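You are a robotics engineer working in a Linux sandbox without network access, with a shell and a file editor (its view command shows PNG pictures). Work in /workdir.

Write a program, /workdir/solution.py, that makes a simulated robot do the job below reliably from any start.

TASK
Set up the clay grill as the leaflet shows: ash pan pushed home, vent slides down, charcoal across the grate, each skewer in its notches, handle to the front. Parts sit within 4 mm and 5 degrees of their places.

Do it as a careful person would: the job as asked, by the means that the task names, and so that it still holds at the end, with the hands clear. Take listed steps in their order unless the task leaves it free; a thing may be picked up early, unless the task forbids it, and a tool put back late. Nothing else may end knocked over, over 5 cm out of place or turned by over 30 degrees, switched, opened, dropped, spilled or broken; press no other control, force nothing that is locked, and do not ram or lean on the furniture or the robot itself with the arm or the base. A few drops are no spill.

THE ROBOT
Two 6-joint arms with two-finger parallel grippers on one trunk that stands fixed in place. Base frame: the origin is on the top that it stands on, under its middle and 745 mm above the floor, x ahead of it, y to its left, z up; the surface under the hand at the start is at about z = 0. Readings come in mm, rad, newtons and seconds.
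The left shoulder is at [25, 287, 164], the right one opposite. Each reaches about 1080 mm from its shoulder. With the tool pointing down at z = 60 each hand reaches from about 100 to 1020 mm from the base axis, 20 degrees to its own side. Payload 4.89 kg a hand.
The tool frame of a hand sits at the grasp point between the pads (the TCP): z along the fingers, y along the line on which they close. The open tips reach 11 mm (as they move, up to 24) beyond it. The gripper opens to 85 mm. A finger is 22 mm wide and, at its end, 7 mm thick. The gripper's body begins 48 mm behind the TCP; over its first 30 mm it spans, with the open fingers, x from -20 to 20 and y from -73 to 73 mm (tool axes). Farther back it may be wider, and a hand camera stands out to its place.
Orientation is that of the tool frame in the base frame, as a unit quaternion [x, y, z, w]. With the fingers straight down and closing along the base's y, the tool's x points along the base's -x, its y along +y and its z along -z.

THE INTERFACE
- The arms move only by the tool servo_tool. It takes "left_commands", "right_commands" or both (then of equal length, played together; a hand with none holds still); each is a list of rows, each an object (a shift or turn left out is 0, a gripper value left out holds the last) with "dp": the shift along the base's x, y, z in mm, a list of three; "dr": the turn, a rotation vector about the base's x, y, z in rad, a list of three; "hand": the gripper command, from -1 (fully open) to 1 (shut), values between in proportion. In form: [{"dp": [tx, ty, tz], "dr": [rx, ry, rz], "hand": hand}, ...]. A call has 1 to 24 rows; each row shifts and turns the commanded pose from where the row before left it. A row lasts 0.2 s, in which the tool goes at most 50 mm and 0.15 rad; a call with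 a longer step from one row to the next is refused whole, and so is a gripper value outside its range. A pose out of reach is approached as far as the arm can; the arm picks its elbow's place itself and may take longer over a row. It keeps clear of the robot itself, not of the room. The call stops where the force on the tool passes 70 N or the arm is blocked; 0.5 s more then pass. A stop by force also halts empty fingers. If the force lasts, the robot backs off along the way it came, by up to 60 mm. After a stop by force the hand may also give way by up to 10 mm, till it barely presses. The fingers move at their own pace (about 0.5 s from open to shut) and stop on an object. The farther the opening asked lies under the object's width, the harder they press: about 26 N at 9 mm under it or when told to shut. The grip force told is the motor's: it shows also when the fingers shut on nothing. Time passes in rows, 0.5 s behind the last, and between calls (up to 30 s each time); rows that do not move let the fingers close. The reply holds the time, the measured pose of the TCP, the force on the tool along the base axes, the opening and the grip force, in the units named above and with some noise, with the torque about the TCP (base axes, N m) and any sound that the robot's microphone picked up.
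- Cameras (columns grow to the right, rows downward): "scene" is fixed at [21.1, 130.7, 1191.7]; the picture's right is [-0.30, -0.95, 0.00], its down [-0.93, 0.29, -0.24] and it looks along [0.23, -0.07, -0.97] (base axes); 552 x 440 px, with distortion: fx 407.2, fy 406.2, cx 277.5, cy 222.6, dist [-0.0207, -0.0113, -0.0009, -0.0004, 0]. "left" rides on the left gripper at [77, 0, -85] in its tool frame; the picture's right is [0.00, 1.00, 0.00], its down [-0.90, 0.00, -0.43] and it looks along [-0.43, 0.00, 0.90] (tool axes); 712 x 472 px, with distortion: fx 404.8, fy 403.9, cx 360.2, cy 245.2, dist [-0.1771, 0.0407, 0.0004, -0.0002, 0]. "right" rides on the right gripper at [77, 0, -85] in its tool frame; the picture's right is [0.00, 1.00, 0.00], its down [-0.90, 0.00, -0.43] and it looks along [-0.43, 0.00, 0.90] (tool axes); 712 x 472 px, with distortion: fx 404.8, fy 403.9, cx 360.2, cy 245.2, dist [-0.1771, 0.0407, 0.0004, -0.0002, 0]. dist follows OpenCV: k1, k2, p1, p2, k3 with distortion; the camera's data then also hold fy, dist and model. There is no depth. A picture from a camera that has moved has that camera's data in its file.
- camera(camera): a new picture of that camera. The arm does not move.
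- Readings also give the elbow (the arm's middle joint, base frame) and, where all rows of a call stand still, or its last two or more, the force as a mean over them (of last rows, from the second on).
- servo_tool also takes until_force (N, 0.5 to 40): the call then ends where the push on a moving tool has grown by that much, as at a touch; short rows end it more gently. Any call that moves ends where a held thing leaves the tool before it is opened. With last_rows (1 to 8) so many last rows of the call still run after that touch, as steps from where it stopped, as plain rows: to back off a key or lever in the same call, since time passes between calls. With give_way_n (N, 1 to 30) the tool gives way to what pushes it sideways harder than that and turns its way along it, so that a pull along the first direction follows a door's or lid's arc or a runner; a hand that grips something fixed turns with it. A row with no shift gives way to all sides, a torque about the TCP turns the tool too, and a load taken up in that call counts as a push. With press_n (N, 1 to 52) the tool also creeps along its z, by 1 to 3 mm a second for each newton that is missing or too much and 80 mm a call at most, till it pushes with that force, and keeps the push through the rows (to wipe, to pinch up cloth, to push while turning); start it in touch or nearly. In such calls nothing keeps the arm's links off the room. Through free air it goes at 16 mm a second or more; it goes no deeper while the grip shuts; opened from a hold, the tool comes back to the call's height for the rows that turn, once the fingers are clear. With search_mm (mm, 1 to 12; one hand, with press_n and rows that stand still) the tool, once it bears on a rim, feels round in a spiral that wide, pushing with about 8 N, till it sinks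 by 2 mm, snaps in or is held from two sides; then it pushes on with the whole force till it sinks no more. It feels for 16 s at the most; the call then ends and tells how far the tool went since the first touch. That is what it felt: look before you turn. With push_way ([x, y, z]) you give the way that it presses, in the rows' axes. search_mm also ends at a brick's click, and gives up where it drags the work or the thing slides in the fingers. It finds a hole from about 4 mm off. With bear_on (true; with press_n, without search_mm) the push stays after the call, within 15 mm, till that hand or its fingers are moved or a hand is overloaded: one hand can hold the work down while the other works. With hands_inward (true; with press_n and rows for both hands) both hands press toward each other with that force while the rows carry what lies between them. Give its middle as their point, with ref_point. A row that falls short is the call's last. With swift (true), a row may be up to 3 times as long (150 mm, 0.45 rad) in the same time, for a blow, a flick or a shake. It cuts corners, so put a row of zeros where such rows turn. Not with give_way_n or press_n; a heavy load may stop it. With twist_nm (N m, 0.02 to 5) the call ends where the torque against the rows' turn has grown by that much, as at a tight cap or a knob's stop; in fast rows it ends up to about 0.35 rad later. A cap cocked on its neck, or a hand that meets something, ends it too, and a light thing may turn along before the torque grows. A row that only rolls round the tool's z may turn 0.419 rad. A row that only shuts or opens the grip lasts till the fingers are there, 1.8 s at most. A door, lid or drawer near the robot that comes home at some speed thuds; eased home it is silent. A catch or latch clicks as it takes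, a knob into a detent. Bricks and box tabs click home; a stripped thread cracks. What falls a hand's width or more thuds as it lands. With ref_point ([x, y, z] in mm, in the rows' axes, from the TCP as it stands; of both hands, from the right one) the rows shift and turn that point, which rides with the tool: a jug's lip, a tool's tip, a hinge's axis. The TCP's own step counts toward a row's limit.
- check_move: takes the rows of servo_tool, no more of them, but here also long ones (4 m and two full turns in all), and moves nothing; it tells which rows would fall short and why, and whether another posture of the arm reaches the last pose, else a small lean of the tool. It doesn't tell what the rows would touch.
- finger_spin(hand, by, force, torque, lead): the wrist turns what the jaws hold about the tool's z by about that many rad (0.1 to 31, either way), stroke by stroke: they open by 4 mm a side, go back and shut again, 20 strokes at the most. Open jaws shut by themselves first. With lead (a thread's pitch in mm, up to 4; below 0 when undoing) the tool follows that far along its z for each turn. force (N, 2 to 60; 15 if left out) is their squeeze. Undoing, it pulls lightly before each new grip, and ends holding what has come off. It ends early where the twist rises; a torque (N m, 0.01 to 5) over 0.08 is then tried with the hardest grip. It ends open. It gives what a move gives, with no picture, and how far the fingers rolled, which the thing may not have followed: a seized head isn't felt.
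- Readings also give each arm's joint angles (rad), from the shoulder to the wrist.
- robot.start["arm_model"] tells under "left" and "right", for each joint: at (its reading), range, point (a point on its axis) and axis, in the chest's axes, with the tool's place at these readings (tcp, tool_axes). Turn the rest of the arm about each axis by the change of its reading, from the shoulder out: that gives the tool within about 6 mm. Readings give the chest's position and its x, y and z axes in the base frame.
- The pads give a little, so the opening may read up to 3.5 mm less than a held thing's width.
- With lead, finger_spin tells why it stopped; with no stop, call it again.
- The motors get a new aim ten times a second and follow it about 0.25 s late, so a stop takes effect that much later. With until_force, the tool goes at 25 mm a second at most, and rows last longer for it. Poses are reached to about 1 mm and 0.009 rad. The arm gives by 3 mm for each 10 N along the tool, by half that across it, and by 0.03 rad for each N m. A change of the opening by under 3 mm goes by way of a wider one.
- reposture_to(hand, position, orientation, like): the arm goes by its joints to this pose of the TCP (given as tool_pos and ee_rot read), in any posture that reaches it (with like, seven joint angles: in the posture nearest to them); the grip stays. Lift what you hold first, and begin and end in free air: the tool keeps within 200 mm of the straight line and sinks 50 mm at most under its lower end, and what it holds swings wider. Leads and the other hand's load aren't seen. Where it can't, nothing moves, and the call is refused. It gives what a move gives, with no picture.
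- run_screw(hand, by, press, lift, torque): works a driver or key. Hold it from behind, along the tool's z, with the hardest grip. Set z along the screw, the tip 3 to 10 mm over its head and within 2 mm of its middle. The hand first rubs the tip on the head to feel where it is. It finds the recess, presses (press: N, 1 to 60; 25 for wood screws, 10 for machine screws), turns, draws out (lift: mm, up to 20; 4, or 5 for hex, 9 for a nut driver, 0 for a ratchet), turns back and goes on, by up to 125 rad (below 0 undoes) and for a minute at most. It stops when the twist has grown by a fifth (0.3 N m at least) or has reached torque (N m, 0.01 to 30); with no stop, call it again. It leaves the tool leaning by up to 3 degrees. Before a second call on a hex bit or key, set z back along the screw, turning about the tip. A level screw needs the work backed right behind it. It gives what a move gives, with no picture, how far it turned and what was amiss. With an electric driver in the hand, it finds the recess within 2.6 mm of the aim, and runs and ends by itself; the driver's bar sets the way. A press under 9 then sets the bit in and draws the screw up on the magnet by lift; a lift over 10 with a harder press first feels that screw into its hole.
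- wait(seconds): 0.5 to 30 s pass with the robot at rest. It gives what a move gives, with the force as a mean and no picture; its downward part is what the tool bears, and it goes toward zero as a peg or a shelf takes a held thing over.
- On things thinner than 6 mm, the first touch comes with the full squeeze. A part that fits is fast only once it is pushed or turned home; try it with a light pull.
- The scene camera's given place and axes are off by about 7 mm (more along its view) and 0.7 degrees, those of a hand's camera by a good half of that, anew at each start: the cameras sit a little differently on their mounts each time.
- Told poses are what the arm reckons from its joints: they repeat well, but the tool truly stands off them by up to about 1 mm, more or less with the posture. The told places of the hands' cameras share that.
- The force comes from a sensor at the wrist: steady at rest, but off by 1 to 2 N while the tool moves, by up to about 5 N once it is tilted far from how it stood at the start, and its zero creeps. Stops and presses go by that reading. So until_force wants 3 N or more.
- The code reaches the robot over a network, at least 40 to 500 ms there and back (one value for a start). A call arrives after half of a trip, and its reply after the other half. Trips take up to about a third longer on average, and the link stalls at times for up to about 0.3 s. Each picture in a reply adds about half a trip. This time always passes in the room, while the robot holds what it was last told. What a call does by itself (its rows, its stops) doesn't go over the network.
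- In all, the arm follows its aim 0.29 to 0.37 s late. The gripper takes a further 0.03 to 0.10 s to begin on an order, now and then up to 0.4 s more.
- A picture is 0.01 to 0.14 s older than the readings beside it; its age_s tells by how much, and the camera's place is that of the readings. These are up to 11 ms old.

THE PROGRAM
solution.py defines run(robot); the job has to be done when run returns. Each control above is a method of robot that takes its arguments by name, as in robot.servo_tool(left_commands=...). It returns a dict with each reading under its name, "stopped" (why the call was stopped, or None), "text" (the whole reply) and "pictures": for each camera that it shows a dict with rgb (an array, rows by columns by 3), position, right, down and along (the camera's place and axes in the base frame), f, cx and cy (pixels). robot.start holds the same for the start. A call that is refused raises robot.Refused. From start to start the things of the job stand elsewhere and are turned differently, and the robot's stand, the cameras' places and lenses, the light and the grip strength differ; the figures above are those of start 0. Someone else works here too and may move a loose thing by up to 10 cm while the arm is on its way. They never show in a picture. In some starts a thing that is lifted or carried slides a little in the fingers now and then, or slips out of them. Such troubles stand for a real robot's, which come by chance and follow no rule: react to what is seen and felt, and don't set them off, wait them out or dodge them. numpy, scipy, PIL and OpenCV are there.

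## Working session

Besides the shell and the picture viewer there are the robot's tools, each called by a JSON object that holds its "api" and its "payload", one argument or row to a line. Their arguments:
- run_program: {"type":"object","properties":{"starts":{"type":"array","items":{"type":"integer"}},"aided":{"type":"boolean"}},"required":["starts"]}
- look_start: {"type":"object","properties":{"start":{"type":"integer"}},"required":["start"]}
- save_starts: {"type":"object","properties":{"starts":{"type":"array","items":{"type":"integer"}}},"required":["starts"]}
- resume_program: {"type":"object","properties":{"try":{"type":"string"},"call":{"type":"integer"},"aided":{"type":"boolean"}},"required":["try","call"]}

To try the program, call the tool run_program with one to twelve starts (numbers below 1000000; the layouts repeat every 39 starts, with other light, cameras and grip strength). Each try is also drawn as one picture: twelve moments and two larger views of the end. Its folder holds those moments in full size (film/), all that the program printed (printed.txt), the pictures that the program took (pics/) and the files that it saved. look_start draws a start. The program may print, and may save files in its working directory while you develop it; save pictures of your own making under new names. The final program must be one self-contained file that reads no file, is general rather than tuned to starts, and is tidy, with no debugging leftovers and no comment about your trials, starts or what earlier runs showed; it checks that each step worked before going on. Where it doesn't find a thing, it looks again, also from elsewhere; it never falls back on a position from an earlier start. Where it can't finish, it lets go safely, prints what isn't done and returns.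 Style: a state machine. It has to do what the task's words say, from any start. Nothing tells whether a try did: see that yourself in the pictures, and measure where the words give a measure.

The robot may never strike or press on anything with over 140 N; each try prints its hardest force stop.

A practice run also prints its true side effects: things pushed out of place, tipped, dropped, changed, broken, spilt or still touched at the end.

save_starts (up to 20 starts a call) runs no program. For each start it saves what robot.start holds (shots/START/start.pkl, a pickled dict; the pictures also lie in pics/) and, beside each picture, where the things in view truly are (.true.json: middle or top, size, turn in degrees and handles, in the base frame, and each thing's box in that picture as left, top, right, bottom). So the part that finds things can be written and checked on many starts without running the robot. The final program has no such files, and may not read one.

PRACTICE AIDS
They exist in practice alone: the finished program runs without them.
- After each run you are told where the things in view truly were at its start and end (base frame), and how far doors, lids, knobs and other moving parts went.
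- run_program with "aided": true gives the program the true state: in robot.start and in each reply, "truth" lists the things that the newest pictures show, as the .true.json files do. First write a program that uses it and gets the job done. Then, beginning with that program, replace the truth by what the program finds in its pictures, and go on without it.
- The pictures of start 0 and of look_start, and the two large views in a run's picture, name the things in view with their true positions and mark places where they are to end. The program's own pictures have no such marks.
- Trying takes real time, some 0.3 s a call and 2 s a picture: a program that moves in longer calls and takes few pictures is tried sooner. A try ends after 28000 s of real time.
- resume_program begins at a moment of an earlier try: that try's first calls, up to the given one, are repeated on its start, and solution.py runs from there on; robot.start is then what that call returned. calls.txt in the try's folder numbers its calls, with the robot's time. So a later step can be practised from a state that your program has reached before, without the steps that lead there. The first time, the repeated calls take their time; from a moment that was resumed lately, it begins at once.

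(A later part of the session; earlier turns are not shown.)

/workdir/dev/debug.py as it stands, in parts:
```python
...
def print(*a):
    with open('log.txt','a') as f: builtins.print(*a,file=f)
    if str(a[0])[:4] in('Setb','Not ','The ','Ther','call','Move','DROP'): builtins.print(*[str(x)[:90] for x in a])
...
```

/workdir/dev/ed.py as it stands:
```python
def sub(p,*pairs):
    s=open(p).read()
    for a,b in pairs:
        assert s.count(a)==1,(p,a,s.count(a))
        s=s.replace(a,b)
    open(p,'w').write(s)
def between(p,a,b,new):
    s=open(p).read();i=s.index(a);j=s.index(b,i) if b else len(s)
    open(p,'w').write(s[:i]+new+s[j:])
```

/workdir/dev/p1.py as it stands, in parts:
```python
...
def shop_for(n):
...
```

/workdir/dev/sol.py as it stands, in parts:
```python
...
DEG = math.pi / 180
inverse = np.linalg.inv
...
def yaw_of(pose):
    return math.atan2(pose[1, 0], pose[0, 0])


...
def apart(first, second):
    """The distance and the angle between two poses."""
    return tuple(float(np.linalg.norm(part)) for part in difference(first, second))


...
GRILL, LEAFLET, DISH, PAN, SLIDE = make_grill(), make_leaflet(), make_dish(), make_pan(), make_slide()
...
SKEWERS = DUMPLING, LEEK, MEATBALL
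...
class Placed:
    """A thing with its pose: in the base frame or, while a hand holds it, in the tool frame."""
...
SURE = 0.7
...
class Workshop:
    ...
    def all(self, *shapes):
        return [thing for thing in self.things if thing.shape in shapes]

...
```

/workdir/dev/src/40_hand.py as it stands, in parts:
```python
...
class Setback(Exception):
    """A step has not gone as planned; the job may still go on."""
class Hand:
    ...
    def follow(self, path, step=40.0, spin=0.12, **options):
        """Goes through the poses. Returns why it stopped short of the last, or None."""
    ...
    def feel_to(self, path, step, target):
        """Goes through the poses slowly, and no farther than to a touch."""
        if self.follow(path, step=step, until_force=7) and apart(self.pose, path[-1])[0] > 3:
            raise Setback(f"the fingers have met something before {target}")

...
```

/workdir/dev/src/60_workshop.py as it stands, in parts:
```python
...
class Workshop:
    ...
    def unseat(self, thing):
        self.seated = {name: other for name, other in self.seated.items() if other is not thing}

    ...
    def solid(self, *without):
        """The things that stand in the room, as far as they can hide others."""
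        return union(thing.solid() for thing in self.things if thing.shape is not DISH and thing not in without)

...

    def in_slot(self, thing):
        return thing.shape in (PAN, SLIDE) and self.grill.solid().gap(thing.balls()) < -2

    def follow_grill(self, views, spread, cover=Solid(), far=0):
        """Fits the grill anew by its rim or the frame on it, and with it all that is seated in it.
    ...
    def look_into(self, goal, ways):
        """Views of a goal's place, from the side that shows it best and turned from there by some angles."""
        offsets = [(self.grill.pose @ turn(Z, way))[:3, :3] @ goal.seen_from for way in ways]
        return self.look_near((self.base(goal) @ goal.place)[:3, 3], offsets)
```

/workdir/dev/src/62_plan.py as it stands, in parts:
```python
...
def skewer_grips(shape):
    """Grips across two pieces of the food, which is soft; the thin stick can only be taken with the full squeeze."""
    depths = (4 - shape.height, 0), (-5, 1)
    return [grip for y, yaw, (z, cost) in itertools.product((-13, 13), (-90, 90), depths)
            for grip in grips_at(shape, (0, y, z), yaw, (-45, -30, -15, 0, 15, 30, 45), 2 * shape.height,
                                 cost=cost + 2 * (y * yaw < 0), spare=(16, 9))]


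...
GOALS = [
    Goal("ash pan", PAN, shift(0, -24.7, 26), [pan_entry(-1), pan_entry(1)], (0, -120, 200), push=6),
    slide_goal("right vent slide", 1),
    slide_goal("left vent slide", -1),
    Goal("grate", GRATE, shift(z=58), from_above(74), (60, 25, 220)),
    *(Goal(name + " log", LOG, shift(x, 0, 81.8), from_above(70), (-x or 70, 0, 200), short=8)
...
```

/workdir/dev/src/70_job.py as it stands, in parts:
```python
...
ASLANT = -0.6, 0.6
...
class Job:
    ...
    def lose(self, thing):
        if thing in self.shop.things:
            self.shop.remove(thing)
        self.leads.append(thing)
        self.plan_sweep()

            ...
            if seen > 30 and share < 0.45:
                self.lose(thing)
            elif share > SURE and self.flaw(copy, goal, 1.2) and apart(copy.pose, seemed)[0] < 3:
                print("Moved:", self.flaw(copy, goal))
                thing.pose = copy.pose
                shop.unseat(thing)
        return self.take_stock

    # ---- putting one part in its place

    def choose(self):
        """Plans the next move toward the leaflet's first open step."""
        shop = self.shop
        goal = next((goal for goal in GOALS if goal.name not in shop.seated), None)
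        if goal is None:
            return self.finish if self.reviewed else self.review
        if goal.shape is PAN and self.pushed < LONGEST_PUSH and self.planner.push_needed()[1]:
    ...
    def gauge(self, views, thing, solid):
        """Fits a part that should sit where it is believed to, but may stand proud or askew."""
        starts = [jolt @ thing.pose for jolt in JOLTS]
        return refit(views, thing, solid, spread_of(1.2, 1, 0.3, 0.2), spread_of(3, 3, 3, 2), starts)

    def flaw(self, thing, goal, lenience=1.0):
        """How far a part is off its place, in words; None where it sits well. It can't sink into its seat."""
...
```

```bash
cd /workdir; grep -n "" runs/032_start20/log.txt | sed -n '/VERIFY meatball/,$p' | cut -c1-200 | head -60
```

```text
203:    VERIFY meatball skewer [-0.6 -0.2  1.1] [ 0.3 -0.1  0.3]
204:    fit v[104, 105, 106] rim frame s=0.92 last=[0.81, 246.94] d=[0.3 0.1 0. ] r=[ 0.  0. -0.] vs truth [ 0.2 -0.2 -0.8] yaw 0.5 tilt 0.2/0
205:    fit v[104, 105, 106] ash pan s=0.98 last=[0.97, 97.32] d=[ 2.6  1.2 -0.2] r=[-0.  -0.3  0. ] vs truth [ 3.8 -0.1  0.5] yaw 0.5 tilt 0.4/0
206:    fit v[104, 105, 106] vent slide s=0.80 last=[0.8, 18.73] d=[-1.  -1.6  0. ] r=[-0.  -0.2  0.3] vs truth [ 0.2 -1.4 -3.4] yaw 0.8 tilt 2.7/2
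207:    fit v[104, 105, 106] vent slide s=0.80 last=[0.0, 0.0] d=[-1.3  0.5  0. ] r=[-0.2 -0.1  0.2] vs truth [-16.1 280.   -1.2] yaw -179.8 tilt 3.1/2
208:    fit v[104, 105, 106] grate s=0.64 last=[0.6, 102.24] d=[ 1.1  2.7 -2.3] r=[-0.   2.3 -0.2] vs truth [ 2.9  0.2 -2.4] yaw -0.5 tilt 2.3/0
209:    fit v[104, 105, 106] log s=0.59 last=[0.71, 15.07] d=[-1.1  2.3  0.2] r=[-0.1 -0.1  0. ] vs truth [ 0.1 -0.3 -0. ] yaw 0.3 tilt 0.1/0
210:    fit v[104, 105, 106] log s=0.77 last=[0.62, 28.45] d=[-1.1  2.4  0.1] r=[ 1.2 -0.5 -0.3] vs truth [-0.2  0.2 -0.8] yaw -0.4 tilt 1.0/0
211:    fit v[104, 105, 106] log s=0.60 last=[0.51, 24.8] d=[-0.7  1.   0.2] r=[ 0.  -0.1  0.1] vs truth [ 0.7 -0.2 -0.2] yaw -0.3 tilt 0.3/0
212:    fit v[104, 105, 106] rim frame s=0.96 last=[0.91, 211.21] d=[-0.1  0.3  0.1] r=[-0.1 -0.6 -0. ] vs truth [ 0.   0.1 -0.7] yaw 0.5 tilt 0.7/0
213:    fit v[104, 105, 106] notched bar s=0.92 last=[0.82, 255.83] d=[-0.3  0.3  1.2] r=[-0.   0.1 -0. ] vs truth [0.4 0.4 0.6] yaw -0.4 tilt 0.3/0
214:    fit v[104, 105, 106] notched bar s=0.92 last=[0.97, 154.11] d=[ 0.2 -1.   1.1] r=[ 0.   0.3 -0.1] vs truth [-0.  -0.5  0.8] yaw 0.4 tilt 0.5/0
215:    fit v[104, 105, 106] dumpling skewer s=0.99 last=[0.97, 100.0] d=[-0.2 -0.6  0.8] r=[-0.1  0.2  0.7] vs truth [-0.1 -0.3  0.8] yaw -0.2 tilt 0.1/23
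216:    fit v[104, 105, 106] leek skewer s=0.99 last=[0.98, 116.24] d=[-0.  -0.2  0.7] r=[-0.1  0.1  0.5] vs truth [ 0.7 -0.5  0.4] yaw 0.1 tilt 0.1/23
217:    fit v[104, 105, 106] meatball skewer s=0.99 last=[0.97, 104.06] d=[-0.1 -0.3  0.5] r=[0.  0.2 0. ] vs truth [-0.4 -0.5  0.8] yaw -0.2 tilt 0.1/23
218:[474 t=953] review up to v106 [] []
219:    fit v[107, 108] rim frame s=0.92 last=[0.85, 143.57] d=[-0.2 -0.7  0. ] r=[-0.  0. -0.] vs truth [ 0.1 -0.9 -0.8] yaw 0.5 tilt 0.2/0
220:    fit v[107, 108] log s=0.66 last=[0.53, 11.28] d=[-1.3  3.2 -0.5] r=[-0.1 -0.3  0. ] vs truth [-0.2 -0.1 -0.8] yaw 0.3 tilt 0.1/0
221:[480 t=972] second_look up to v108 [] []
222:    fit v[109, 110] rim frame s=0.92 last=[0.87, 137.79] d=[-0.  0.  0.] r=[-0.   0.   0.1] vs truth [ 0.  -0.9 -0.8] yaw 0.6 tilt 0.2/0
223:    fit v[109, 110] log s=0.78 last=[0.76, 16.91] d=[-1.4  3.3 -0.1] r=[-0.1 -0.1  0.1] vs truth [-0.6  0.4 -1. ] yaw 0.0 tilt 0.4/0
224:Moved: the right log lies 5 mm and 1 degrees off its place
225:[487 t=989] second_look up to v110 [] []
226:    fit v[111, 112] rim frame s=0.76 last=[0.82, 173.54] d=[-0.2  1.7  0. ] r=[-0.  -0.  -0.1] vs truth [-0.1  0.8 -0.8] yaw 0.4 tilt 0.2/0
227:    fit v[111, 112] log s=0.51 last=[0.49, 13.91] d=[-0.9  0.2 -0.5] r=[-0.1  0.   0.1] vs truth [ 0.2  0.  -0.9] yaw -0.3 tilt 0.5/0
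228:[492 t=1003] second_look up to v112 [] []
229:    fit v[113, 114, 115] rim frame s=0.94 last=[0.87, 241.8] d=[ 0.4 -0.9  0. ] r=[0. 0. 0.] vs truth [ 0.2 -0.1 -0.8] yaw 0.5 tilt 0.2/0
230:    fit v[113, 114, 115] ash pan s=0.97 last=[0.97, 94.55] d=[ 2.6  0.8 -0.3] r=[ 0.  -0.3  0. ] vs truth [ 3.8 -0.4  0.4] yaw 0.5 tilt 0.4/0
231:    fit v[113, 114, 115] vent slide s=0.81 last=[0.81, 18.2] d=[-1.  -1.6  0.2] r=[ 0.1 -0.2  0.8] vs truth [ 0.1 -1.3 -3.3] yaw 1.2 tilt 2.6/2
232:    fit v[113, 114, 115] vent slide s=0.82 last=[0.0, 0.0] d=[-1.3  0.5  0.2] r=[-0.2 -0.   1.2] vs truth [-16.  280.2  -1. ] yaw -178.8 tilt 3.0/2
233:    fit v[113, 114, 115] grate s=0.58 last=[0.57, 89.13] d=[ 1.4  2.7 -0.5] r=[ 0.1 -0.  -0.1] vs truth [ 2.7  0.2 -0.5] yaw -0.4 tilt 0.2/0
234:    fit v[113, 114, 115] log s=0.58 last=[0.63, 22.84] d=[ 9.  -8.4  5.2] r=[3.8 0.6 0.3] vs truth [ 10.3 -10.8   4.9] yaw 0.5 tilt 3.9/0
235:    fit v[113, 114, 115] log s=0.57 last=[0.57, 27.55] d=[  8.5 -12.1   8.3] r=[-4.4 -2.   0.2] vs truth [ 10.  -13.2   7.9] yaw -0.2 tilt 4.6/0
236:    fit v[113, 114, 115] rim frame s=0.96 last=[0.94, 218.41] d=[-0.1  0.3  0.3] r=[ 0.  -0.6  0. ] vs truth [ 0.   0.3 -0.6] yaw 0.5 tilt 0.8/0
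237:    fit v[113, 114, 115] notched bar s=0.92 last=[0.8, 213.33] d=[-0.2  0.5  1.1] r=[-0.  -0.1  0. ] vs truth [0.4 0.7 0.5] yaw -0.4 tilt 0.0/0
238:    fit v[113, 114, 115] notched bar s=0.93 last=[0.98, 196.66] d=[ 0.1 -1.   1. ] r=[-0.1  0.4 -0.1] vs truth [-0.1 -0.2  0.7] yaw 0.5 tilt 0.5/0
239:    fit v[113, 114, 115] dumpling skewer s=0.99 last=[0.97, 98.78] d=[-0.2 -0.4  0.7] r=[-0.   0.2  0.7] vs truth [-0.1  0.   0.7] yaw -0.2 tilt 0.1/23
240:    fit v[113, 114, 115] leek skewer s=0.99 last=[0.98, 113.95] d=[0.  0.  0.6] r=[-0.2  0.1  0.6] vs truth [ 0.7 -0.2  0.3] yaw 0.1 tilt 0.2/23
241:    fit v[113, 114, 115] meatball skewer s=0.99 last=[0.97, 95.82] d=[-0.  -0.1  0.4] r=[0.1 0.  0.1] vs truth [-0.4 -0.3  0.7] yaw -0.1 tilt 0.3/23
242:[498 t=1012] review up to v115 [] []
243:    fit v[116, 117] rim frame s=0.75 last=[0.7, 120.27] d=[-0.4  1.1  0. ] r=[ 0. -0. -0.] vs truth [-0.1  1.1 -0.8] yaw 0.5 tilt 0.2/0
244:    fit v[116, 117] grate s=0.78 last=[0.89, 111.45] d=[-3.   1.1 -2.5] r=[-2.3  0.7 -0. ] vs truth [-1.9  0.2 -2.6] yaw -0.4 tilt 2.3/0
245:[502 t=1019] second_look up to v117 [] []
246:    fit v[118, 119] rim frame s=0.91 last=[0.88, 147.25] d=[ 0.2 -0.3  0. ] r=[-0.  0.  0.] vs truth [ 0.1  0.8 -0.8] yaw 0.5 tilt 0.2/0
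247:    fit v[118, 119] log s=0.68 last=[0.61, 13.07] d=[-1.2  1.4 -0.5] r=[ 0.1 -0.   0.2] vs truth [-0.2 -0.2 -0.8] yaw 0.4 tilt 0.2/0
248:[506 t=1024] second_look up to v119 [] []
249:    fit v[120, 121] rim frame s=0.76 last=[0.74, 181.07] d=[-0.1  0.2  0. ] r=[ 0. -0. -0.] vs truth [-0.   1.  -0.8] yaw 0.5 tilt 0.2/0
250:    fit v[120, 121] log s=0.58 last=[0.52, 15.28] d=[-1.   0.1 -0.2] r=[-0.   0.1  0.3] vs truth [ 0.2  0.1 -0.6] yaw -0.0 tilt 0.5/0
251:[510 t=1028] second_look up to v121 [] []
252:Not done: right log
253:calls 511 pics 121 time 1034.0 cpu 103.855730418
```

```bash
cd /workdir/dev; grep -n "" ../runs/032_start24/log.txt | tail -12 | cut -c1-200; python3 rlib.py 032_start24 b 71 6; cat p1.py | head -30
```

```text
126:    fit v[70, 71] dumpling skewer s=0.99 last=[0.97, 86.55] d=[-0.5 -0.3  1.6] r=[0.  0.  0.1] vs truth [0.9 0.2 2.3] yaw 0.1 tilt 0.0/0
127:    gap 26.1 3.0
128:    fit v[72] dumpling skewer held s=0.89 last=[0.89, 76.08] d=[ 0.7  0.2 -1. ] r=[-0.   0.6  0.1] vs truth [-0.1 -0.1  3. ] yaw 0.2 tilt 0.7/1
129:    fit v[72] rim frame s=0.86 last=[0.86, 123.51] d=[ 0.3 -0.   0. ] r=[-0.  -0.   0.2] vs truth [0.3 0.7 0. ] yaw -0.3 tilt 0.2/0
130:      stop: stopped in row 9 (left hand): touch [0.1 0.2 0.5] at [0.  0.1 2. ] [-0.  0.  0.] []
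131:    seated off [0.  0.1 2. ] [-0.  0.  0.] squeeze 3.2 tries 0
132:    fit v[73, 74] rim frame s=0.98 last=[0.98, 213.0] d=[-0.2 -0.5  0. ] r=[-0.   0.  -0.1] vs truth [0.1 0.2 0. ] yaw -0.3 tilt 0.2/0
133:    fit v[73, 74] dumpling skewer s=0.95 last=[0.97, 105.48] d=[0.9 1.1 0.6] r=[-0.1 -0.3 -0.1] vs truth [0.7 0.3 0.5] yaw -0.5 tilt 0.3/23
134:    VERIFY dumpling skewer [-1.1  1.   0.8] [ 0.3 -0.1 -0.1]
135:There is no way to bring the leek skewer to its place.
136:Not done: leek skewer, meatball skewer
137:calls 334 pics 74 time 663.1 cpu 64.104753282
from vlib import *
class R: pass
def shop_for(n):
    r=R();r.start=pickle.load(open(f'../shots/{n}/start.pkl','rb'))
    import json
    T={}
    for f in glob.glob(f'../shots/{n}/pics/*.true.json'):
        d=json.load(open(f))
        for t in (d if isinstance(d,list) else d['things']):
            if t['name'] in NAMES and not (t['name']=='leaflet' and t['centre'][1]>420): T[(t['name'],tuple(t['centre']))]=t
    shop=Workshop(r);shop.things=[Placed(NAMES[t['name']],true_pose(t)) for t in T.values()]
    if not shop.all(LEAFLET): shop.things.append(Placed(LEAFLET,standing(*(shop.all(GRILL)[0].pose[:2,3]+(204,263)),-math.pi/2)))
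    shop.grill,shop.leaflet=shop.all(GRILL)[0],shop.all(LEAFLET)[0];shop.fence()
    return shop
if __name__=='__main__':
  for n in map(int,sys.argv[1:]):
    shop=shop_for(n);g=shop.all(GRILL)[0];seated=[g]
    for goal in GOALS:
        th=[t for t in shop.all(goal.shape) if t not in seated]
        if not th: continue
        t=th[0];solid=shop.room(t);loose=union(x.solid() for x in shop.things if x not in seated and x is not t)
        t0=time.time();out=[]
        for h in shop.hands:
            A=[(pick_room(h.arm,solid,t,gr)[0],max(place_room(h.arm,solid,loose,gr,goal._replace(place=goal.place@sp),g.pose)[0] for sp in t.shape.turns),gr.final) for gr in GRIPS[t.shape]]
            A=np.array(A);F=A[A[:,2]>0]
            out.append(f'{h.name[0]} pick {(A[:,0]>1.5).sum():2}/{(F[:,0]>1.5).sum():2} {A[:,0].max():5.1f} place {(F[:,1]>0).sum():2} {F[:,1].max():5.1f} both {((F[:,0]>1.5)&(F[:,1]>0)).sum():2}')
        print(n,goal.name.ljust(17),len(GRIPS[t.shape]),' | '.join(out),round(time.time()-t0,1))
        t.pose=g.pose@goal.place;seated.append(t)
```

```bash
cd /workdir; grep -n "" runs/032_start20/log.txt | sed -n '135,203p' | grep -v "held\|gap" | grep "frame\|grill\|VERIFY\|seated" | cut -c1-190
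```

```text
135:[314 t=668] PLAN rim frame at [436.6 361.    0. ] -> rim frame left lean 0 x [-1.  0. -0.] open 44 cost 5.1 cpu 0.3
136:    fit v[73] rim frame s=0.97 last=[0.97, 444.69] d=[ 0.2 -0.2  0.1] r=[0. 0. 0.] vs truth [-0.2  0.8 -0.4] yaw 0.3 tilt 0.0/0
137:    fit v[73, 74] rim frame s=0.92 last=[0.83, 167.0] d=[0.  0.  0.1] r=[ 0.  0. -0.] vs truth [-0.2  0.8 -0.3] yaw 0.3 tilt 0.0/0
140:    fit v[75] grill s=0.97 last=[0.97, 88.22] d=[-0.1 -0.1  0. ] r=[0. 0. 0.] vs truth [ 0.4 -0.   4.8] yaw 0.6 tilt 0.0/0
142:    seated off [0.2 0.1 8.6] [-0.1 -0.1  0.1] squeeze 30.8 tries 0
143:    fit v[76, 77] grill s=0.98 last=[0.96, 73.06] d=[ 0.7 -0.9  0. ] r=[ 0.   0.  -0.1] vs truth [ 1.1 -0.9  4.8] yaw 0.5 tilt 0.0/0
144:    fit v[76, 77] rim frame s=0.90 last=[0.89, 324.36] d=[-0.1  0.7 -0.3] r=[ 0.1 -0.1  0. ] vs truth [-0.  -0.2 -0.8] yaw -0.5 tilt 0.2/0
145:    VERIFY rim frame [-0.7 -0.1  0.4] [0.1 0.1 0. ]
151:    fit v[80] rim frame s=0.93 last=[0.93, 138.0] d=[-0.7  0.1  0. ] r=[0.  0.  0.1] vs truth [-0.8 -0.1 -0.8] yaw -0.3 tilt 0.2/0
153:    seated off [ 0.2 -0.4  1.1] [-0.1 -0.5  0. ] squeeze 30.4 tries 0
154:    fit v[81, 82] rim frame s=0.95 last=[0.95, 249.1] d=[0.2 1.  0. ] r=[-0.   0.  -0.1] vs truth [-0.6  0.9 -0.8] yaw -0.4 tilt 0.2/0
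156:    VERIFY back bar [-0.7 -0.6  0.1] [-0.1  0.   0.1]
162:    fit v[85] rim frame s=0.83 last=[0.83, 108.31] d=[ 1.3 -1.   0. ] r=[-0.  -0.  -0.3] vs truth [ 0.8 -0.1 -0.8] yaw -0.7 tilt 0.2/0
164:    seated off [0.  0.1 1.4] [ 0.2 -0.2  0.1] squeeze 30.7 tries 0
165:    fit v[86, 87] rim frame s=0.89 last=[0.96, 265.47] d=[-0.1 -0.3  0. ] r=[-0.   0.   0.1] vs truth [ 0.6 -0.3 -0.8] yaw 0.4 tilt 0.2/0
167:    VERIFY front bar [-1.8  0.4  0.4] [-0.1  0.1  0.1]
173:    fit v[90] rim frame s=0.74 last=[0.74, 209.72] d=[-0.8  0.7  0. ] r=[ 0.  -0.   0.1] vs truth [-0.2  0.3 -0.8] yaw 0.5 tilt 0.2/0
175:    seated off [-0.2  0.   1.1] [ 0.2  0.2 -0.1] squeeze 2.6 tries 0
176:    fit v[91, 92] rim frame s=0.96 last=[0.94, 153.48] d=[-0.  -0.5  0. ] r=[ 0.  0. -0.] vs truth [-0.2 -0.2 -0.8] yaw 0.5 tilt 0.2/0
178:    VERIFY dumpling skewer [-0.3  1.2  0.7] [ 0.3  0.1 -0.3]
184:    fit v[95] rim frame s=0.76 last=[0.76, 276.25] d=[0.1 0.2 0. ] r=[ 0.  0. -0.] vs truth [-0.1  0.1 -0.8] yaw 0.5 tilt 0.2/0
186:    fit v[96] rim frame s=0.81 last=[0.81, 172.48] d=[-0.  0.  0.] r=[ 0. -0.  0.] vs truth [-0.2  0.1 -0.8] yaw 0.5 tilt 0.2/0
188:    seated off [-0.1 -0.2 -1.4] [ 0.3 -0.   0.2] squeeze 4.5 tries 0
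189:    fit v[97, 98] rim frame s=0.93 last=[0.97, 223.17] d=[0.1 0.3 0. ] r=[-0.  0. -0.] vs truth [-0.1  0.3 -0.8] yaw 0.5 tilt 0.2/0
191:    VERIFY leek skewer [-0.7 -1.1  0.4] [ 0.  -0.1  0.1]
198:    fit v[101] rim frame s=0.84 last=[0.84, 194.73] d=[ 0.2 -0.8  0. ] r=[ 0. -0. -0.] vs truth [ 0.1 -0.4 -0.8] yaw 0.5 tilt 0.2/0
200:    seated off [0.4 0.3 0.6] [ 0.   0.4 -0. ] squeeze 2.4 tries 0
201:    fit v[102, 103] rim frame s=0.81 last=[0.98, 146.46] d=[-0.1  0.2  0. ] r=[-0.  0.  0.] vs truth [-0.1 -0.2 -0.8] yaw 0.5 tilt 0.2/0
203:    VERIFY meatball skewer [-0.6 -0.2  1.1] [ 0.3 -0.1  0.3]
```

View /workdir/dev/a.png

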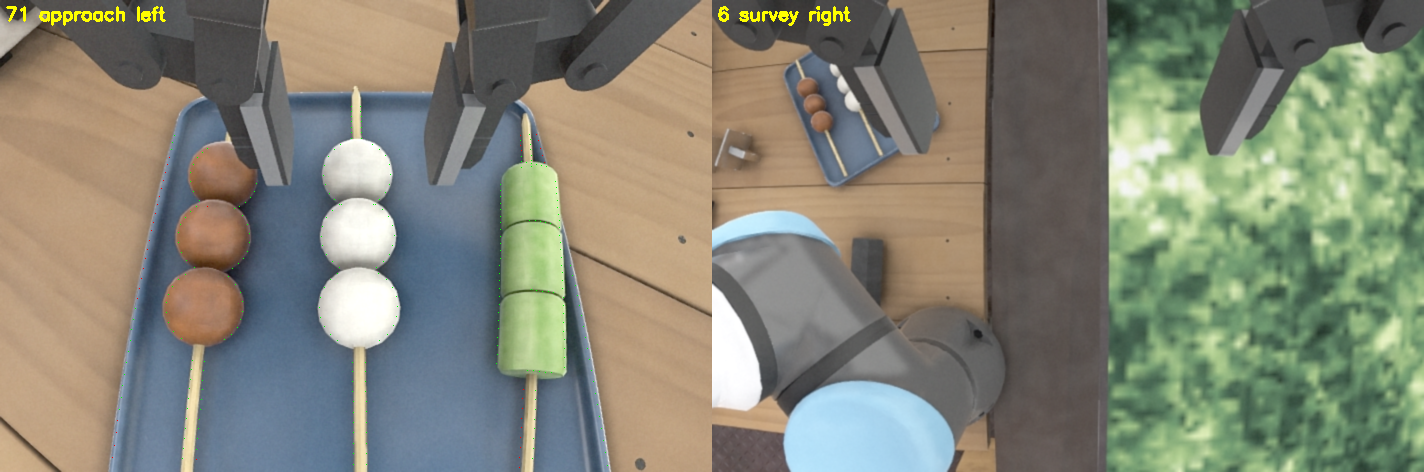

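```bash
cd /workdir/dev; cat > w3.py <<'EOF'
from p1 import *
for n in range(39):
    shop=shop_for(n);d=shop.all(DISH)
    if not d: print(n,'no dish');continue
    out=[]
    for s in SKEWERS:
        for t in shop.all(s):
            P=inverse(d[0].pose)@t.pose
            out.append((s.name[:4],*P[:3,3].round().astype(int).tolist(),round(yaw_of(P)/DEG)))
    ref=[(0,0),(52,0),(-52,0)]
    if len(out)!=3 or any(abs(abs(o[1])-abs(r[0]))>2 or abs(o[4])>2 for o,r in zip(out,ref)): print(n,out)
print(out)
EOF
python3 w3.py
```

```text
0 [('dump', 0, 16, 18, 0), ('leek', 118, 28, 10, -33), ('meat', -52, 16, 18, 0)]
2 [('dump', -1, 15, 18, 0), ('leek', 117, 13, 10, -129), ('meat', -52, 16, 18, 0)]
10 [('dump', 0, 15, 18, 0), ('leek', 138, 1, 11, -156), ('meat', -52, 15, 18, 0)]
12 [('dump', 0, 15, 18, 0), ('leek', 52, 15, 16, 0), ('meat', -61, 20, 18, -167)]
13 [('dump', 0, 15, 18, 0), ('leek', 64, 0, 16, 3), ('meat', -52, 16, 18, 0)]
18 [('dump', 1, 1, 18, -180), ('leek', 52, 15, 16, 0), ('meat', -52, 15, 18, 0)]
19 [('dump', 0, 14, 18, 0), ('leek', 152, 86, 11, 175), ('meat', -52, 14, 18, 0)]
22 [('dump', 0, 16, 18, 0), ('leek', 121, -14, 9, 144), ('meat', -52, 15, 18, 0)]
23 [('dump', 0, 16, 18, 0), ('leek', 121, 3, 9, 132), ('meat', -52, 16, 18, 0)]
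24 [('dump', 0, 14, 18, 0), ('leek', 63, 4, 16, -10), ('meat', -52, 15, 18, 0)]
25 [('dump', 0, 16, 18, 0), ('leek', 55, 29, 16, -6), ('meat', -52, 16, 18, 0)]
28 [('dump', 0, 16, 18, 0), ('leek', 137, 11, 10, -114), ('meat', -52, 15, 18, 0)]
29 no dish
31 [('dump', 0, 14, 18, 0), ('leek', 130, -2, 11, -164), ('meat', -52, 14, 18, 0)]
34 no dish
35 [('dump', 0, 16, 18, 0), ('leek', 131, -47, 9, 92), ('meat', -52, 14, 18, 0)]
37 [('dump', 0, 16, 18, 0), ('leek', 116, -6, 10, -149), ('meat', -52, 16, 18, 0)]
38 [('dump', 0, 16, 18, 0), ('leek', 155, -17, 11, 28), ('meat', -52, 15, 18, 0)]
[('dump', 0, 16, 18, 0), ('leek', 155, -17, 11, 28), ('meat', -52, 15, 18, 0)]
```

```bash
cd /workdir/dev; python3 - <<'EOF'
from ed import *
p='src/70_job.py'
between(p,'''        for goal in GOALS:
            if goal.name in shop.seated and goal.name not in self.doubts:''','    # ---- putting one part','''        for goal in GOALS:
            if goal.name in shop.seated and goal.name not in self.doubts:
                pose, (share, seen), flaw = self.reassess(views, goal)
                if seen > 8 and (flaw if share > 0.6 else not shop.covered(goal)):
                    self.suspects.append((goal, pose))

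    def reassess(self, views, goal):
        """Where some views show a seated part: its pose, the support for that and what is wrong with it."""
        thing = self.shop.seated[goal.name]
        copy = Placed(thing.shape, thing.pose)
        fit = self.gauge(views, copy, self.shop.solid(thing))
        return copy.pose, fit, self.flaw(copy, goal, 2.2 if self.shop.covered(goal) else 1.2)

    def second_look(self):
        """Looks closely at a seated part that seemed out of place; it counts as loose if that is borne out."""
        shop, (goal, seemed) = self.shop, self.suspects.pop(0)
        thing = shop.seated.get(goal.name)
        if thing:
            views = shop.look_into(goal, ASLANT)
            shop.follow_grill(views, 2)
            pose, (share, seen), flaw = self.reassess(views, goal)
            if seen > 30 and share < 0.45:
                self.lose(thing)
            elif flaw and share > SURE and apart(pose, seemed)[0] < 3:
                print("Moved:", flaw)
                thing.pose = pose
                shop.unseat(thing)
        return self.take_stock

''')
sub('src/60_workshop.py',('''    def in_slot(self, thing):''','''    def covered(self, goal):
        """Whether a goal lies under the rim frame, where less of it shows and the frame's play blurs its place."""
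        return "rim frame" in self.seated and goal.place[2, 3] < 100

    def in_slot(self, thing):'''))
sub('src/40_hand.py',('''        if self.follow(path, step=step, until_force=7) and apart(self.pose, path[-1])[0] > 3:
            raise Setback(f"the fingers have met something before {target}")''','''        stop = self.follow(path, step=step, until_force=7)
        if stop and apart(self.pose, path[-1])[0] > 3:
            raise Setback(f"the {self.name} hand stopped before {target}: {stop}")'''))
sub('src/62_plan.py',('depths = (4 - shape.height, 0), (-5, 1)','depths = (4 - shape.height, 0), (-5, 1), (-2.5, 4)'))
EOF
./build.sh dev/debug.py; export OMP_NUM_THREADS=1 OPENBLAS_NUM_THREADS=1; (python3 sim.py 13 & python3 sim.py 24; wait); grep -B3 -A12 "slid too far" ../runs/032_start26/log.txt | cut -c1-200;  grep -B8 -A3 "held thing left" ../runs/032_start26/log.txt | cut -c1-200 | head -30
```

```text
13 26 1621 pan:l22/4 sli:l25/3 sli:l25/3 gra:l10/3 log:l0/4 log:r0/4 log:r20/6 fra:l0/6 bar:l0/4 bar:l0/4 ske:r0/3 ske:r0/8 ske:r0/4 OK
24 26 1881 pan:l10/6 sli:l25/3 sli:l0/13 gra:l10/3 log:l0/4 log:r0/4 log:l20/13 fra:l0/6 bar:l0/4 bar:r0/5 ske:l0/3 ske:l0/8 ske:l0/4 OK
    gap 10.1 35.4
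    fit v[22] vent slide held s=0.90 last=[0.9, 88.91] d=[-6.7 -0.   5.6] r=[  0.  -14.5  -0.1] vs truth [-1.2  0.3 -1.1] yaw 0.2 tilt 14.5/15
    fit v[22] grill s=0.99 last=[0.99, 90.17] d=[-0.4 -0.6  0. ] r=[ 0.  0. -0.] vs truth [-0.8 -0.7  4.1] yaw 0.1 tilt 0.0/0
Setback: the vent slide has slid too far in the fingers
      stop: stopped in row 15 (left hand): touch [0.7 0.3 0.9] at [ 0.1 -0.4 -1. ] [ 0.1 -0.   0.1] []
    seated off [ 0.1 -0.4 -1. ] [ 0.1 -0.   0.1] squeeze 35.4 tries 0
   MOVED sight_grill vent slide [401.0, -266.0, 22.0] 0.0 tilt 0
    fit v[23] grill s=1.00 last=[1.0, 317.26] d=[0.5 2.3 0. ] r=[0.  0.  0.6] vs truth [-1.3  0.6  4.1] yaw -0.3 tilt 0.0/0
[87 t=228] sight_grill up to v23 [] []
[87 t=228] PLAN vent slide at [ 400.  -265.1    0. ] -> right vent slide right lean 25 x [-0.9  0.   0.4] open 28 cost 4.1 cpu 1.5
    fit v[24] vent slide s=0.94 last=[0.94, 106.53] d=[ 0.6 -0.1 -0.2] r=[ 0.   0.  -0.1] vs truth [-0.4  0.8 -0.2] yaw -0.1 tilt 0.0/0
    fit v[24, 25] vent slide s=0.96 last=[0.95, 111.11] d=[-0.1  0.1 -0.3] r=[0.  0.  0.1] vs truth [-0.5  0.9 -0.5] yaw -0.1 tilt 0.0/0
    gap 10.1 35.8
    fit v[26] vent slide held s=0.93 last=[0.93, 85.07] d=[-0.9  0.   0. ] r=[-0.1 -0.1  0.2] vs truth [-0.6 -0.3 -0.8] yaw -0.5 tilt 0.2/0
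    fit v[26] grill s=0.40 last=[0.4, 85.99] d=[ 0.  -0.1  0. ] r=[ 0.   0.  -0.1] vs truth [-1.3  0.5  4.1] yaw -0.3 tilt 0.0/0
      stop: stopped in row 9 (right hand): touch [0.4 0.9 1.3] at [-0.   0.1 -1. ] [-0.1 -0.2 -0.2] []
    seated off [0.5 0.5 0.9] [0.  0.2 0.1] squeeze 35.6 tries 0
    fit v[55, 56] grill s=0.58 last=[0.68, 283.22] d=[ 0.4 -0.5  0. ] r=[0. 0. 0.] vs truth [-1.   0.3  4.1] yaw -0.3 tilt 0.0/0
    fit v[55, 56] log s=0.84 last=[0.96, 58.72] d=[ 0.1 -0.7  0.6] r=[ 0.2  0.5 -0.7] vs truth [-0.3  0.   0.4] yaw -0.0 tilt 0.5/0
    VERIFY middle log [0.7 0.1 2. ] [-0.5  0.2 -0.7]
[248 t=555] PLAN rim frame at [432.  236.3   0. ] -> rim frame right lean 0 x [-1.  0. -0.] open 44 cost 4.6 cpu 0.4
    fit v[57] rim frame s=0.95 last=[0.95, 428.77] d=[0.5 0.5 0.7] r=[ 0.  0. -0.] vs truth [-0.4 -0.2  0.2] yaw -0.4 tilt 0.0/0
    fit v[57, 58] rim frame s=0.92 last=[0.86, 210.68] d=[-0.  -0.1  0.3] r=[ 0.  0. -0.] vs truth [-0.5 -0.2  0.5] yaw -0.4 tilt 0.0/0
    gap 0.0 28.4
      stop: stopped in row 1 (right hand): the held thing left the tool; the commanded pose is now the measured one [-0.1  0.1  0.7] at [-305.5  -13.1  -80.3] [ 0.1 -0.1  8.5] []
Setback: the right hand stopped on its way: stopped in row 1 (right hand): the held thing left the tool; the commanded pose is now the measured one
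    fit v[59] grill s=0.96 last=[0.96, 333.08] d=[0.3 0.1 0. ] r=[0. 0. 0.] vs truth [-1.1  0.9  4.1] yaw -0.3 tilt 0.0/0
[264 t=585] sight_grill up to v59 [] ['rim frame']
    fit v[60, 61, 62, 63] grill s=0.99 last=[0.0, 0.0] d=[-0.1 -2.4  0. ] r=[ 0.   0.  -0.2] vs truth [-1.3 -1.5  4.1] yaw -0.5 tilt 0.0/0
--
      stop: stopped in row 10 (right hand): touch [0.5 0.  1.1] at [0.2 0.4 0.9] [ 0.1  0.3 -0.1] []
    seated off [0.2 0.4 0.9] [ 0.1  0.3 -0.1] squeeze 2.4 tries 0
    fit v[95, 96] rim frame s=0.98 last=[0.98, 260.69] d=[-0.1  0.6  0. ] r=[ 0. -0. -0.] vs truth [-0.8 -0.5  0.1] yaw -0.4 tilt 0.2/0
    fit v[95, 96] leek skewer s=0.95 last=[0.97, 118.73] d=[ 0.6 -1.   0.1] r=[0.  0.2 0.4] vs truth [-0.1  0.6  0.2] yaw 0.1 tilt 0.2/23
    VERIFY leek skewer [1.  0.6 1.5] [-0.2  0.   0.4]
[413 t=879] PLAN meatball skewer at [ 448.7 -370.7   18. ] -> meatball skewer right lean 0 x [-0. -1. -0.] open 42 cost 4.1 cpu 1.3
    fit v[97] meatball skewer s=0.97 last=[0.97, 100.29] d=[0.5 0.2 0.3] r=[ 0.  0. -0.] vs truth [-0.3  0.4  0.3] yaw 0.4 tilt 0.0/0
    fit v[97, 98] meatball skewer s=0.98 last=[0.97, 90.29] d=[ 0.  -0.1  1.3] r=[ 0.   0.  -0.1] vs truth [-0.3  0.2  1.6] yaw 0.4 tilt 0.0/0
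      stop: stopped in row 1 (right hand): the held thing left the tool; the commanded pose is now the measured one [ 0.7 -0.3  0.9] at  []
    gap 25.9 2.6
    fit v[99] meatball skewer held s=0.93 last=[0.93, 78.32] d=[ 0.8  0.1 -0.2] r=[-0.   0.5  0.2] vs truth [-0.7  0.6  1.8] yaw 0.3 tilt 0.6/0
    fit v[99] rim frame s=0.89 last=[0.89, 188.57] d=[0.  0.2 0. ] r=[-0. -0. -0.] vs truth [-0.8 -0.2  0.1] yaw -0.4 tilt 0.2/0
```

```bash
cd /workdir/dev; grep -h "fit v.* grill s=" ../runs/032_start26/log.txt | cut -c1-120 | awk '{printf "%s | ", $0} NR%1==0 {print ""}' | head -30; python3 rlib.py 032_start26 b 26 55 56 51
```

```text
    fit v[17] grill s=0.00 last=[0.0, 0.0] d=[0. 0. 0.] r=[0. 0. 0.] vs truth [-1.3 -0.1  4.1] yaw 0.2 tilt 0.0/0 | 
    fit v[18, 19] grill s=0.72 last=[0.58, 275.98] d=[0.8 0.1 0. ] r=[ 0.  0. -0.] vs truth [-0.4 -0.   4.1] yaw 0.2 til | 
    fit v[22] grill s=0.99 last=[0.99, 90.17] d=[-0.4 -0.6  0. ] r=[ 0.  0. -0.] vs truth [-0.8 -0.7  4.1] yaw 0.1 tilt  | 
    fit v[23] grill s=1.00 last=[1.0, 317.26] d=[0.5 2.3 0. ] r=[0.  0.  0.6] vs truth [-1.3  0.6  4.1] yaw -0.3 tilt 0. | 
    fit v[26] grill s=0.40 last=[0.4, 85.99] d=[ 0.  -0.1  0. ] r=[ 0.   0.  -0.1] vs truth [-1.3  0.5  4.1] yaw -0.3 ti | 
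    fit v[27, 28] grill s=0.72 last=[0.52, 112.89] d=[0.7 0.5 0. ] r=[0.  0.  0.1] vs truth [-0.7  1.1  4.1] yaw -0.2 ti | 
    fit v[31] grill s=0.29 last=[0.29, 108.69] d=[ 0.1 -0.1  0. ] r=[ 0.   0.  -0.2] vs truth [-0.6  1.   4.1] yaw -0.3  | 
    fit v[32, 33] grill s=0.70 last=[0.46, 200.7] d=[-0.5 -0.5  0. ] r=[ 0.   0.  -0.2] vs truth [-1.2  0.6  4.1] yaw -0 | 
    fit v[36] grill s=0.99 last=[0.99, 121.55] d=[-0.4  0.3  0. ] r=[0.  0.  0.1] vs truth [-1.6  1.   4.1] yaw -0.2 til | 
    fit v[37, 38] grill s=0.99 last=[1.0, 287.99] d=[ 0.4 -0.4  0. ] r=[ 0.  0. -0.] vs truth [-1.2  0.6  4.1] yaw -0.2  | 
    fit v[41] grill s=0.94 last=[0.94, 116.75] d=[0.2 0.6 0. ] r=[ 0.   0.  -0.1] vs truth [-1.1  1.2  4.1] yaw -0.4 til | 
    fit v[42, 43] grill s=0.94 last=[0.99, 226.26] d=[-0.3  0.   0. ] r=[0.  0.  0.1] vs truth [-1.3  0.3  4.1] yaw -0.2 | 
    fit v[46] grill s=0.77 last=[0.77, 165.4] d=[ 0.2 -0.8  0. ] r=[ 0.   0.  -0.1] vs truth [-1.1 -0.5  4.1] yaw -0.4 t | 
    fit v[47, 48] grill s=0.87 last=[0.96, 226.03] d=[ 0.  -0.3  0. ] r=[0.  0.  0.1] vs truth [-1.1  0.1  4.1] yaw -0.3 | 
    fit v[51] grill s=0.99 last=[0.99, 322.15] d=[-0.3  0.6  0. ] r=[ 0.  0. -0.] vs truth [-1.4  0.7  4.1] yaw -0.3 til | 
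    fit v[54] grill s=0.27 last=[0.27, 215.49] d=[0.2 1.1 0. ] r=[0. 0. 0.] vs truth [-1.3  1.8  4.1] yaw -0.3 tilt 0.0/ | 
    fit v[55, 56] grill s=0.58 last=[0.68, 283.22] d=[ 0.4 -0.5  0. ] r=[0. 0. 0.] vs truth [-1.   0.3  4.1] yaw -0.3 ti | 
    fit v[59] grill s=0.96 last=[0.96, 333.08] d=[0.3 0.1 0. ] r=[0. 0. 0.] vs truth [-1.1  0.9  4.1] yaw -0.3 tilt 0.0/ | 
    fit v[60, 61, 62, 63] grill s=0.99 last=[0.0, 0.0] d=[-0.1 -2.4  0. ] r=[ 0.   0.  -0.2] vs truth [-1.3 -1.5  4.1] y | 
    fit v[64, 65] grill s=0.81 last=[0.56, 178.52] d=[1.1 2.6 0. ] r=[0.  0.  0.2] vs truth [-0.1  1.1  4.1] yaw -0.3 ti | 
    fit v[66, 67] grill s=0.65 last=[0.64, 227.09] d=[-0.8  0.8  0. ] r=[ 0.  0. -0.] vs truth [-0.9  1.9  4.1] yaw -0.3 | 
    fit v[68, 69] grill s=0.77 last=[0.85, 237.82] d=[-0.7  0.6  0. ] r=[ 0.  0. -0.] vs truth [-0.8  1.7  4.1] yaw -0.3 | 
    fit v[72] grill s=0.94 last=[0.94, 90.95] d=[ 0.1 -1.4  0. ] r=[ 0.  0. -0.] vs truth [-0.7  0.2  4.1] yaw -0.3 tilt | 
    fit v[73] grill s=0.87 last=[0.87, 96.17] d=[-0.1  0.3  0. ] r=[0. 0. 0.] vs truth [-0.8  0.5  4.1] yaw -0.3 tilt 0. | 
    fit v[74, 75] grill s=0.99 last=[0.98, 94.69] d=[-0.2  0.3  0. ] r=[ 0.  0. -0.] vs truth [-1.   0.7  4.1] yaw -0.3  | 
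```

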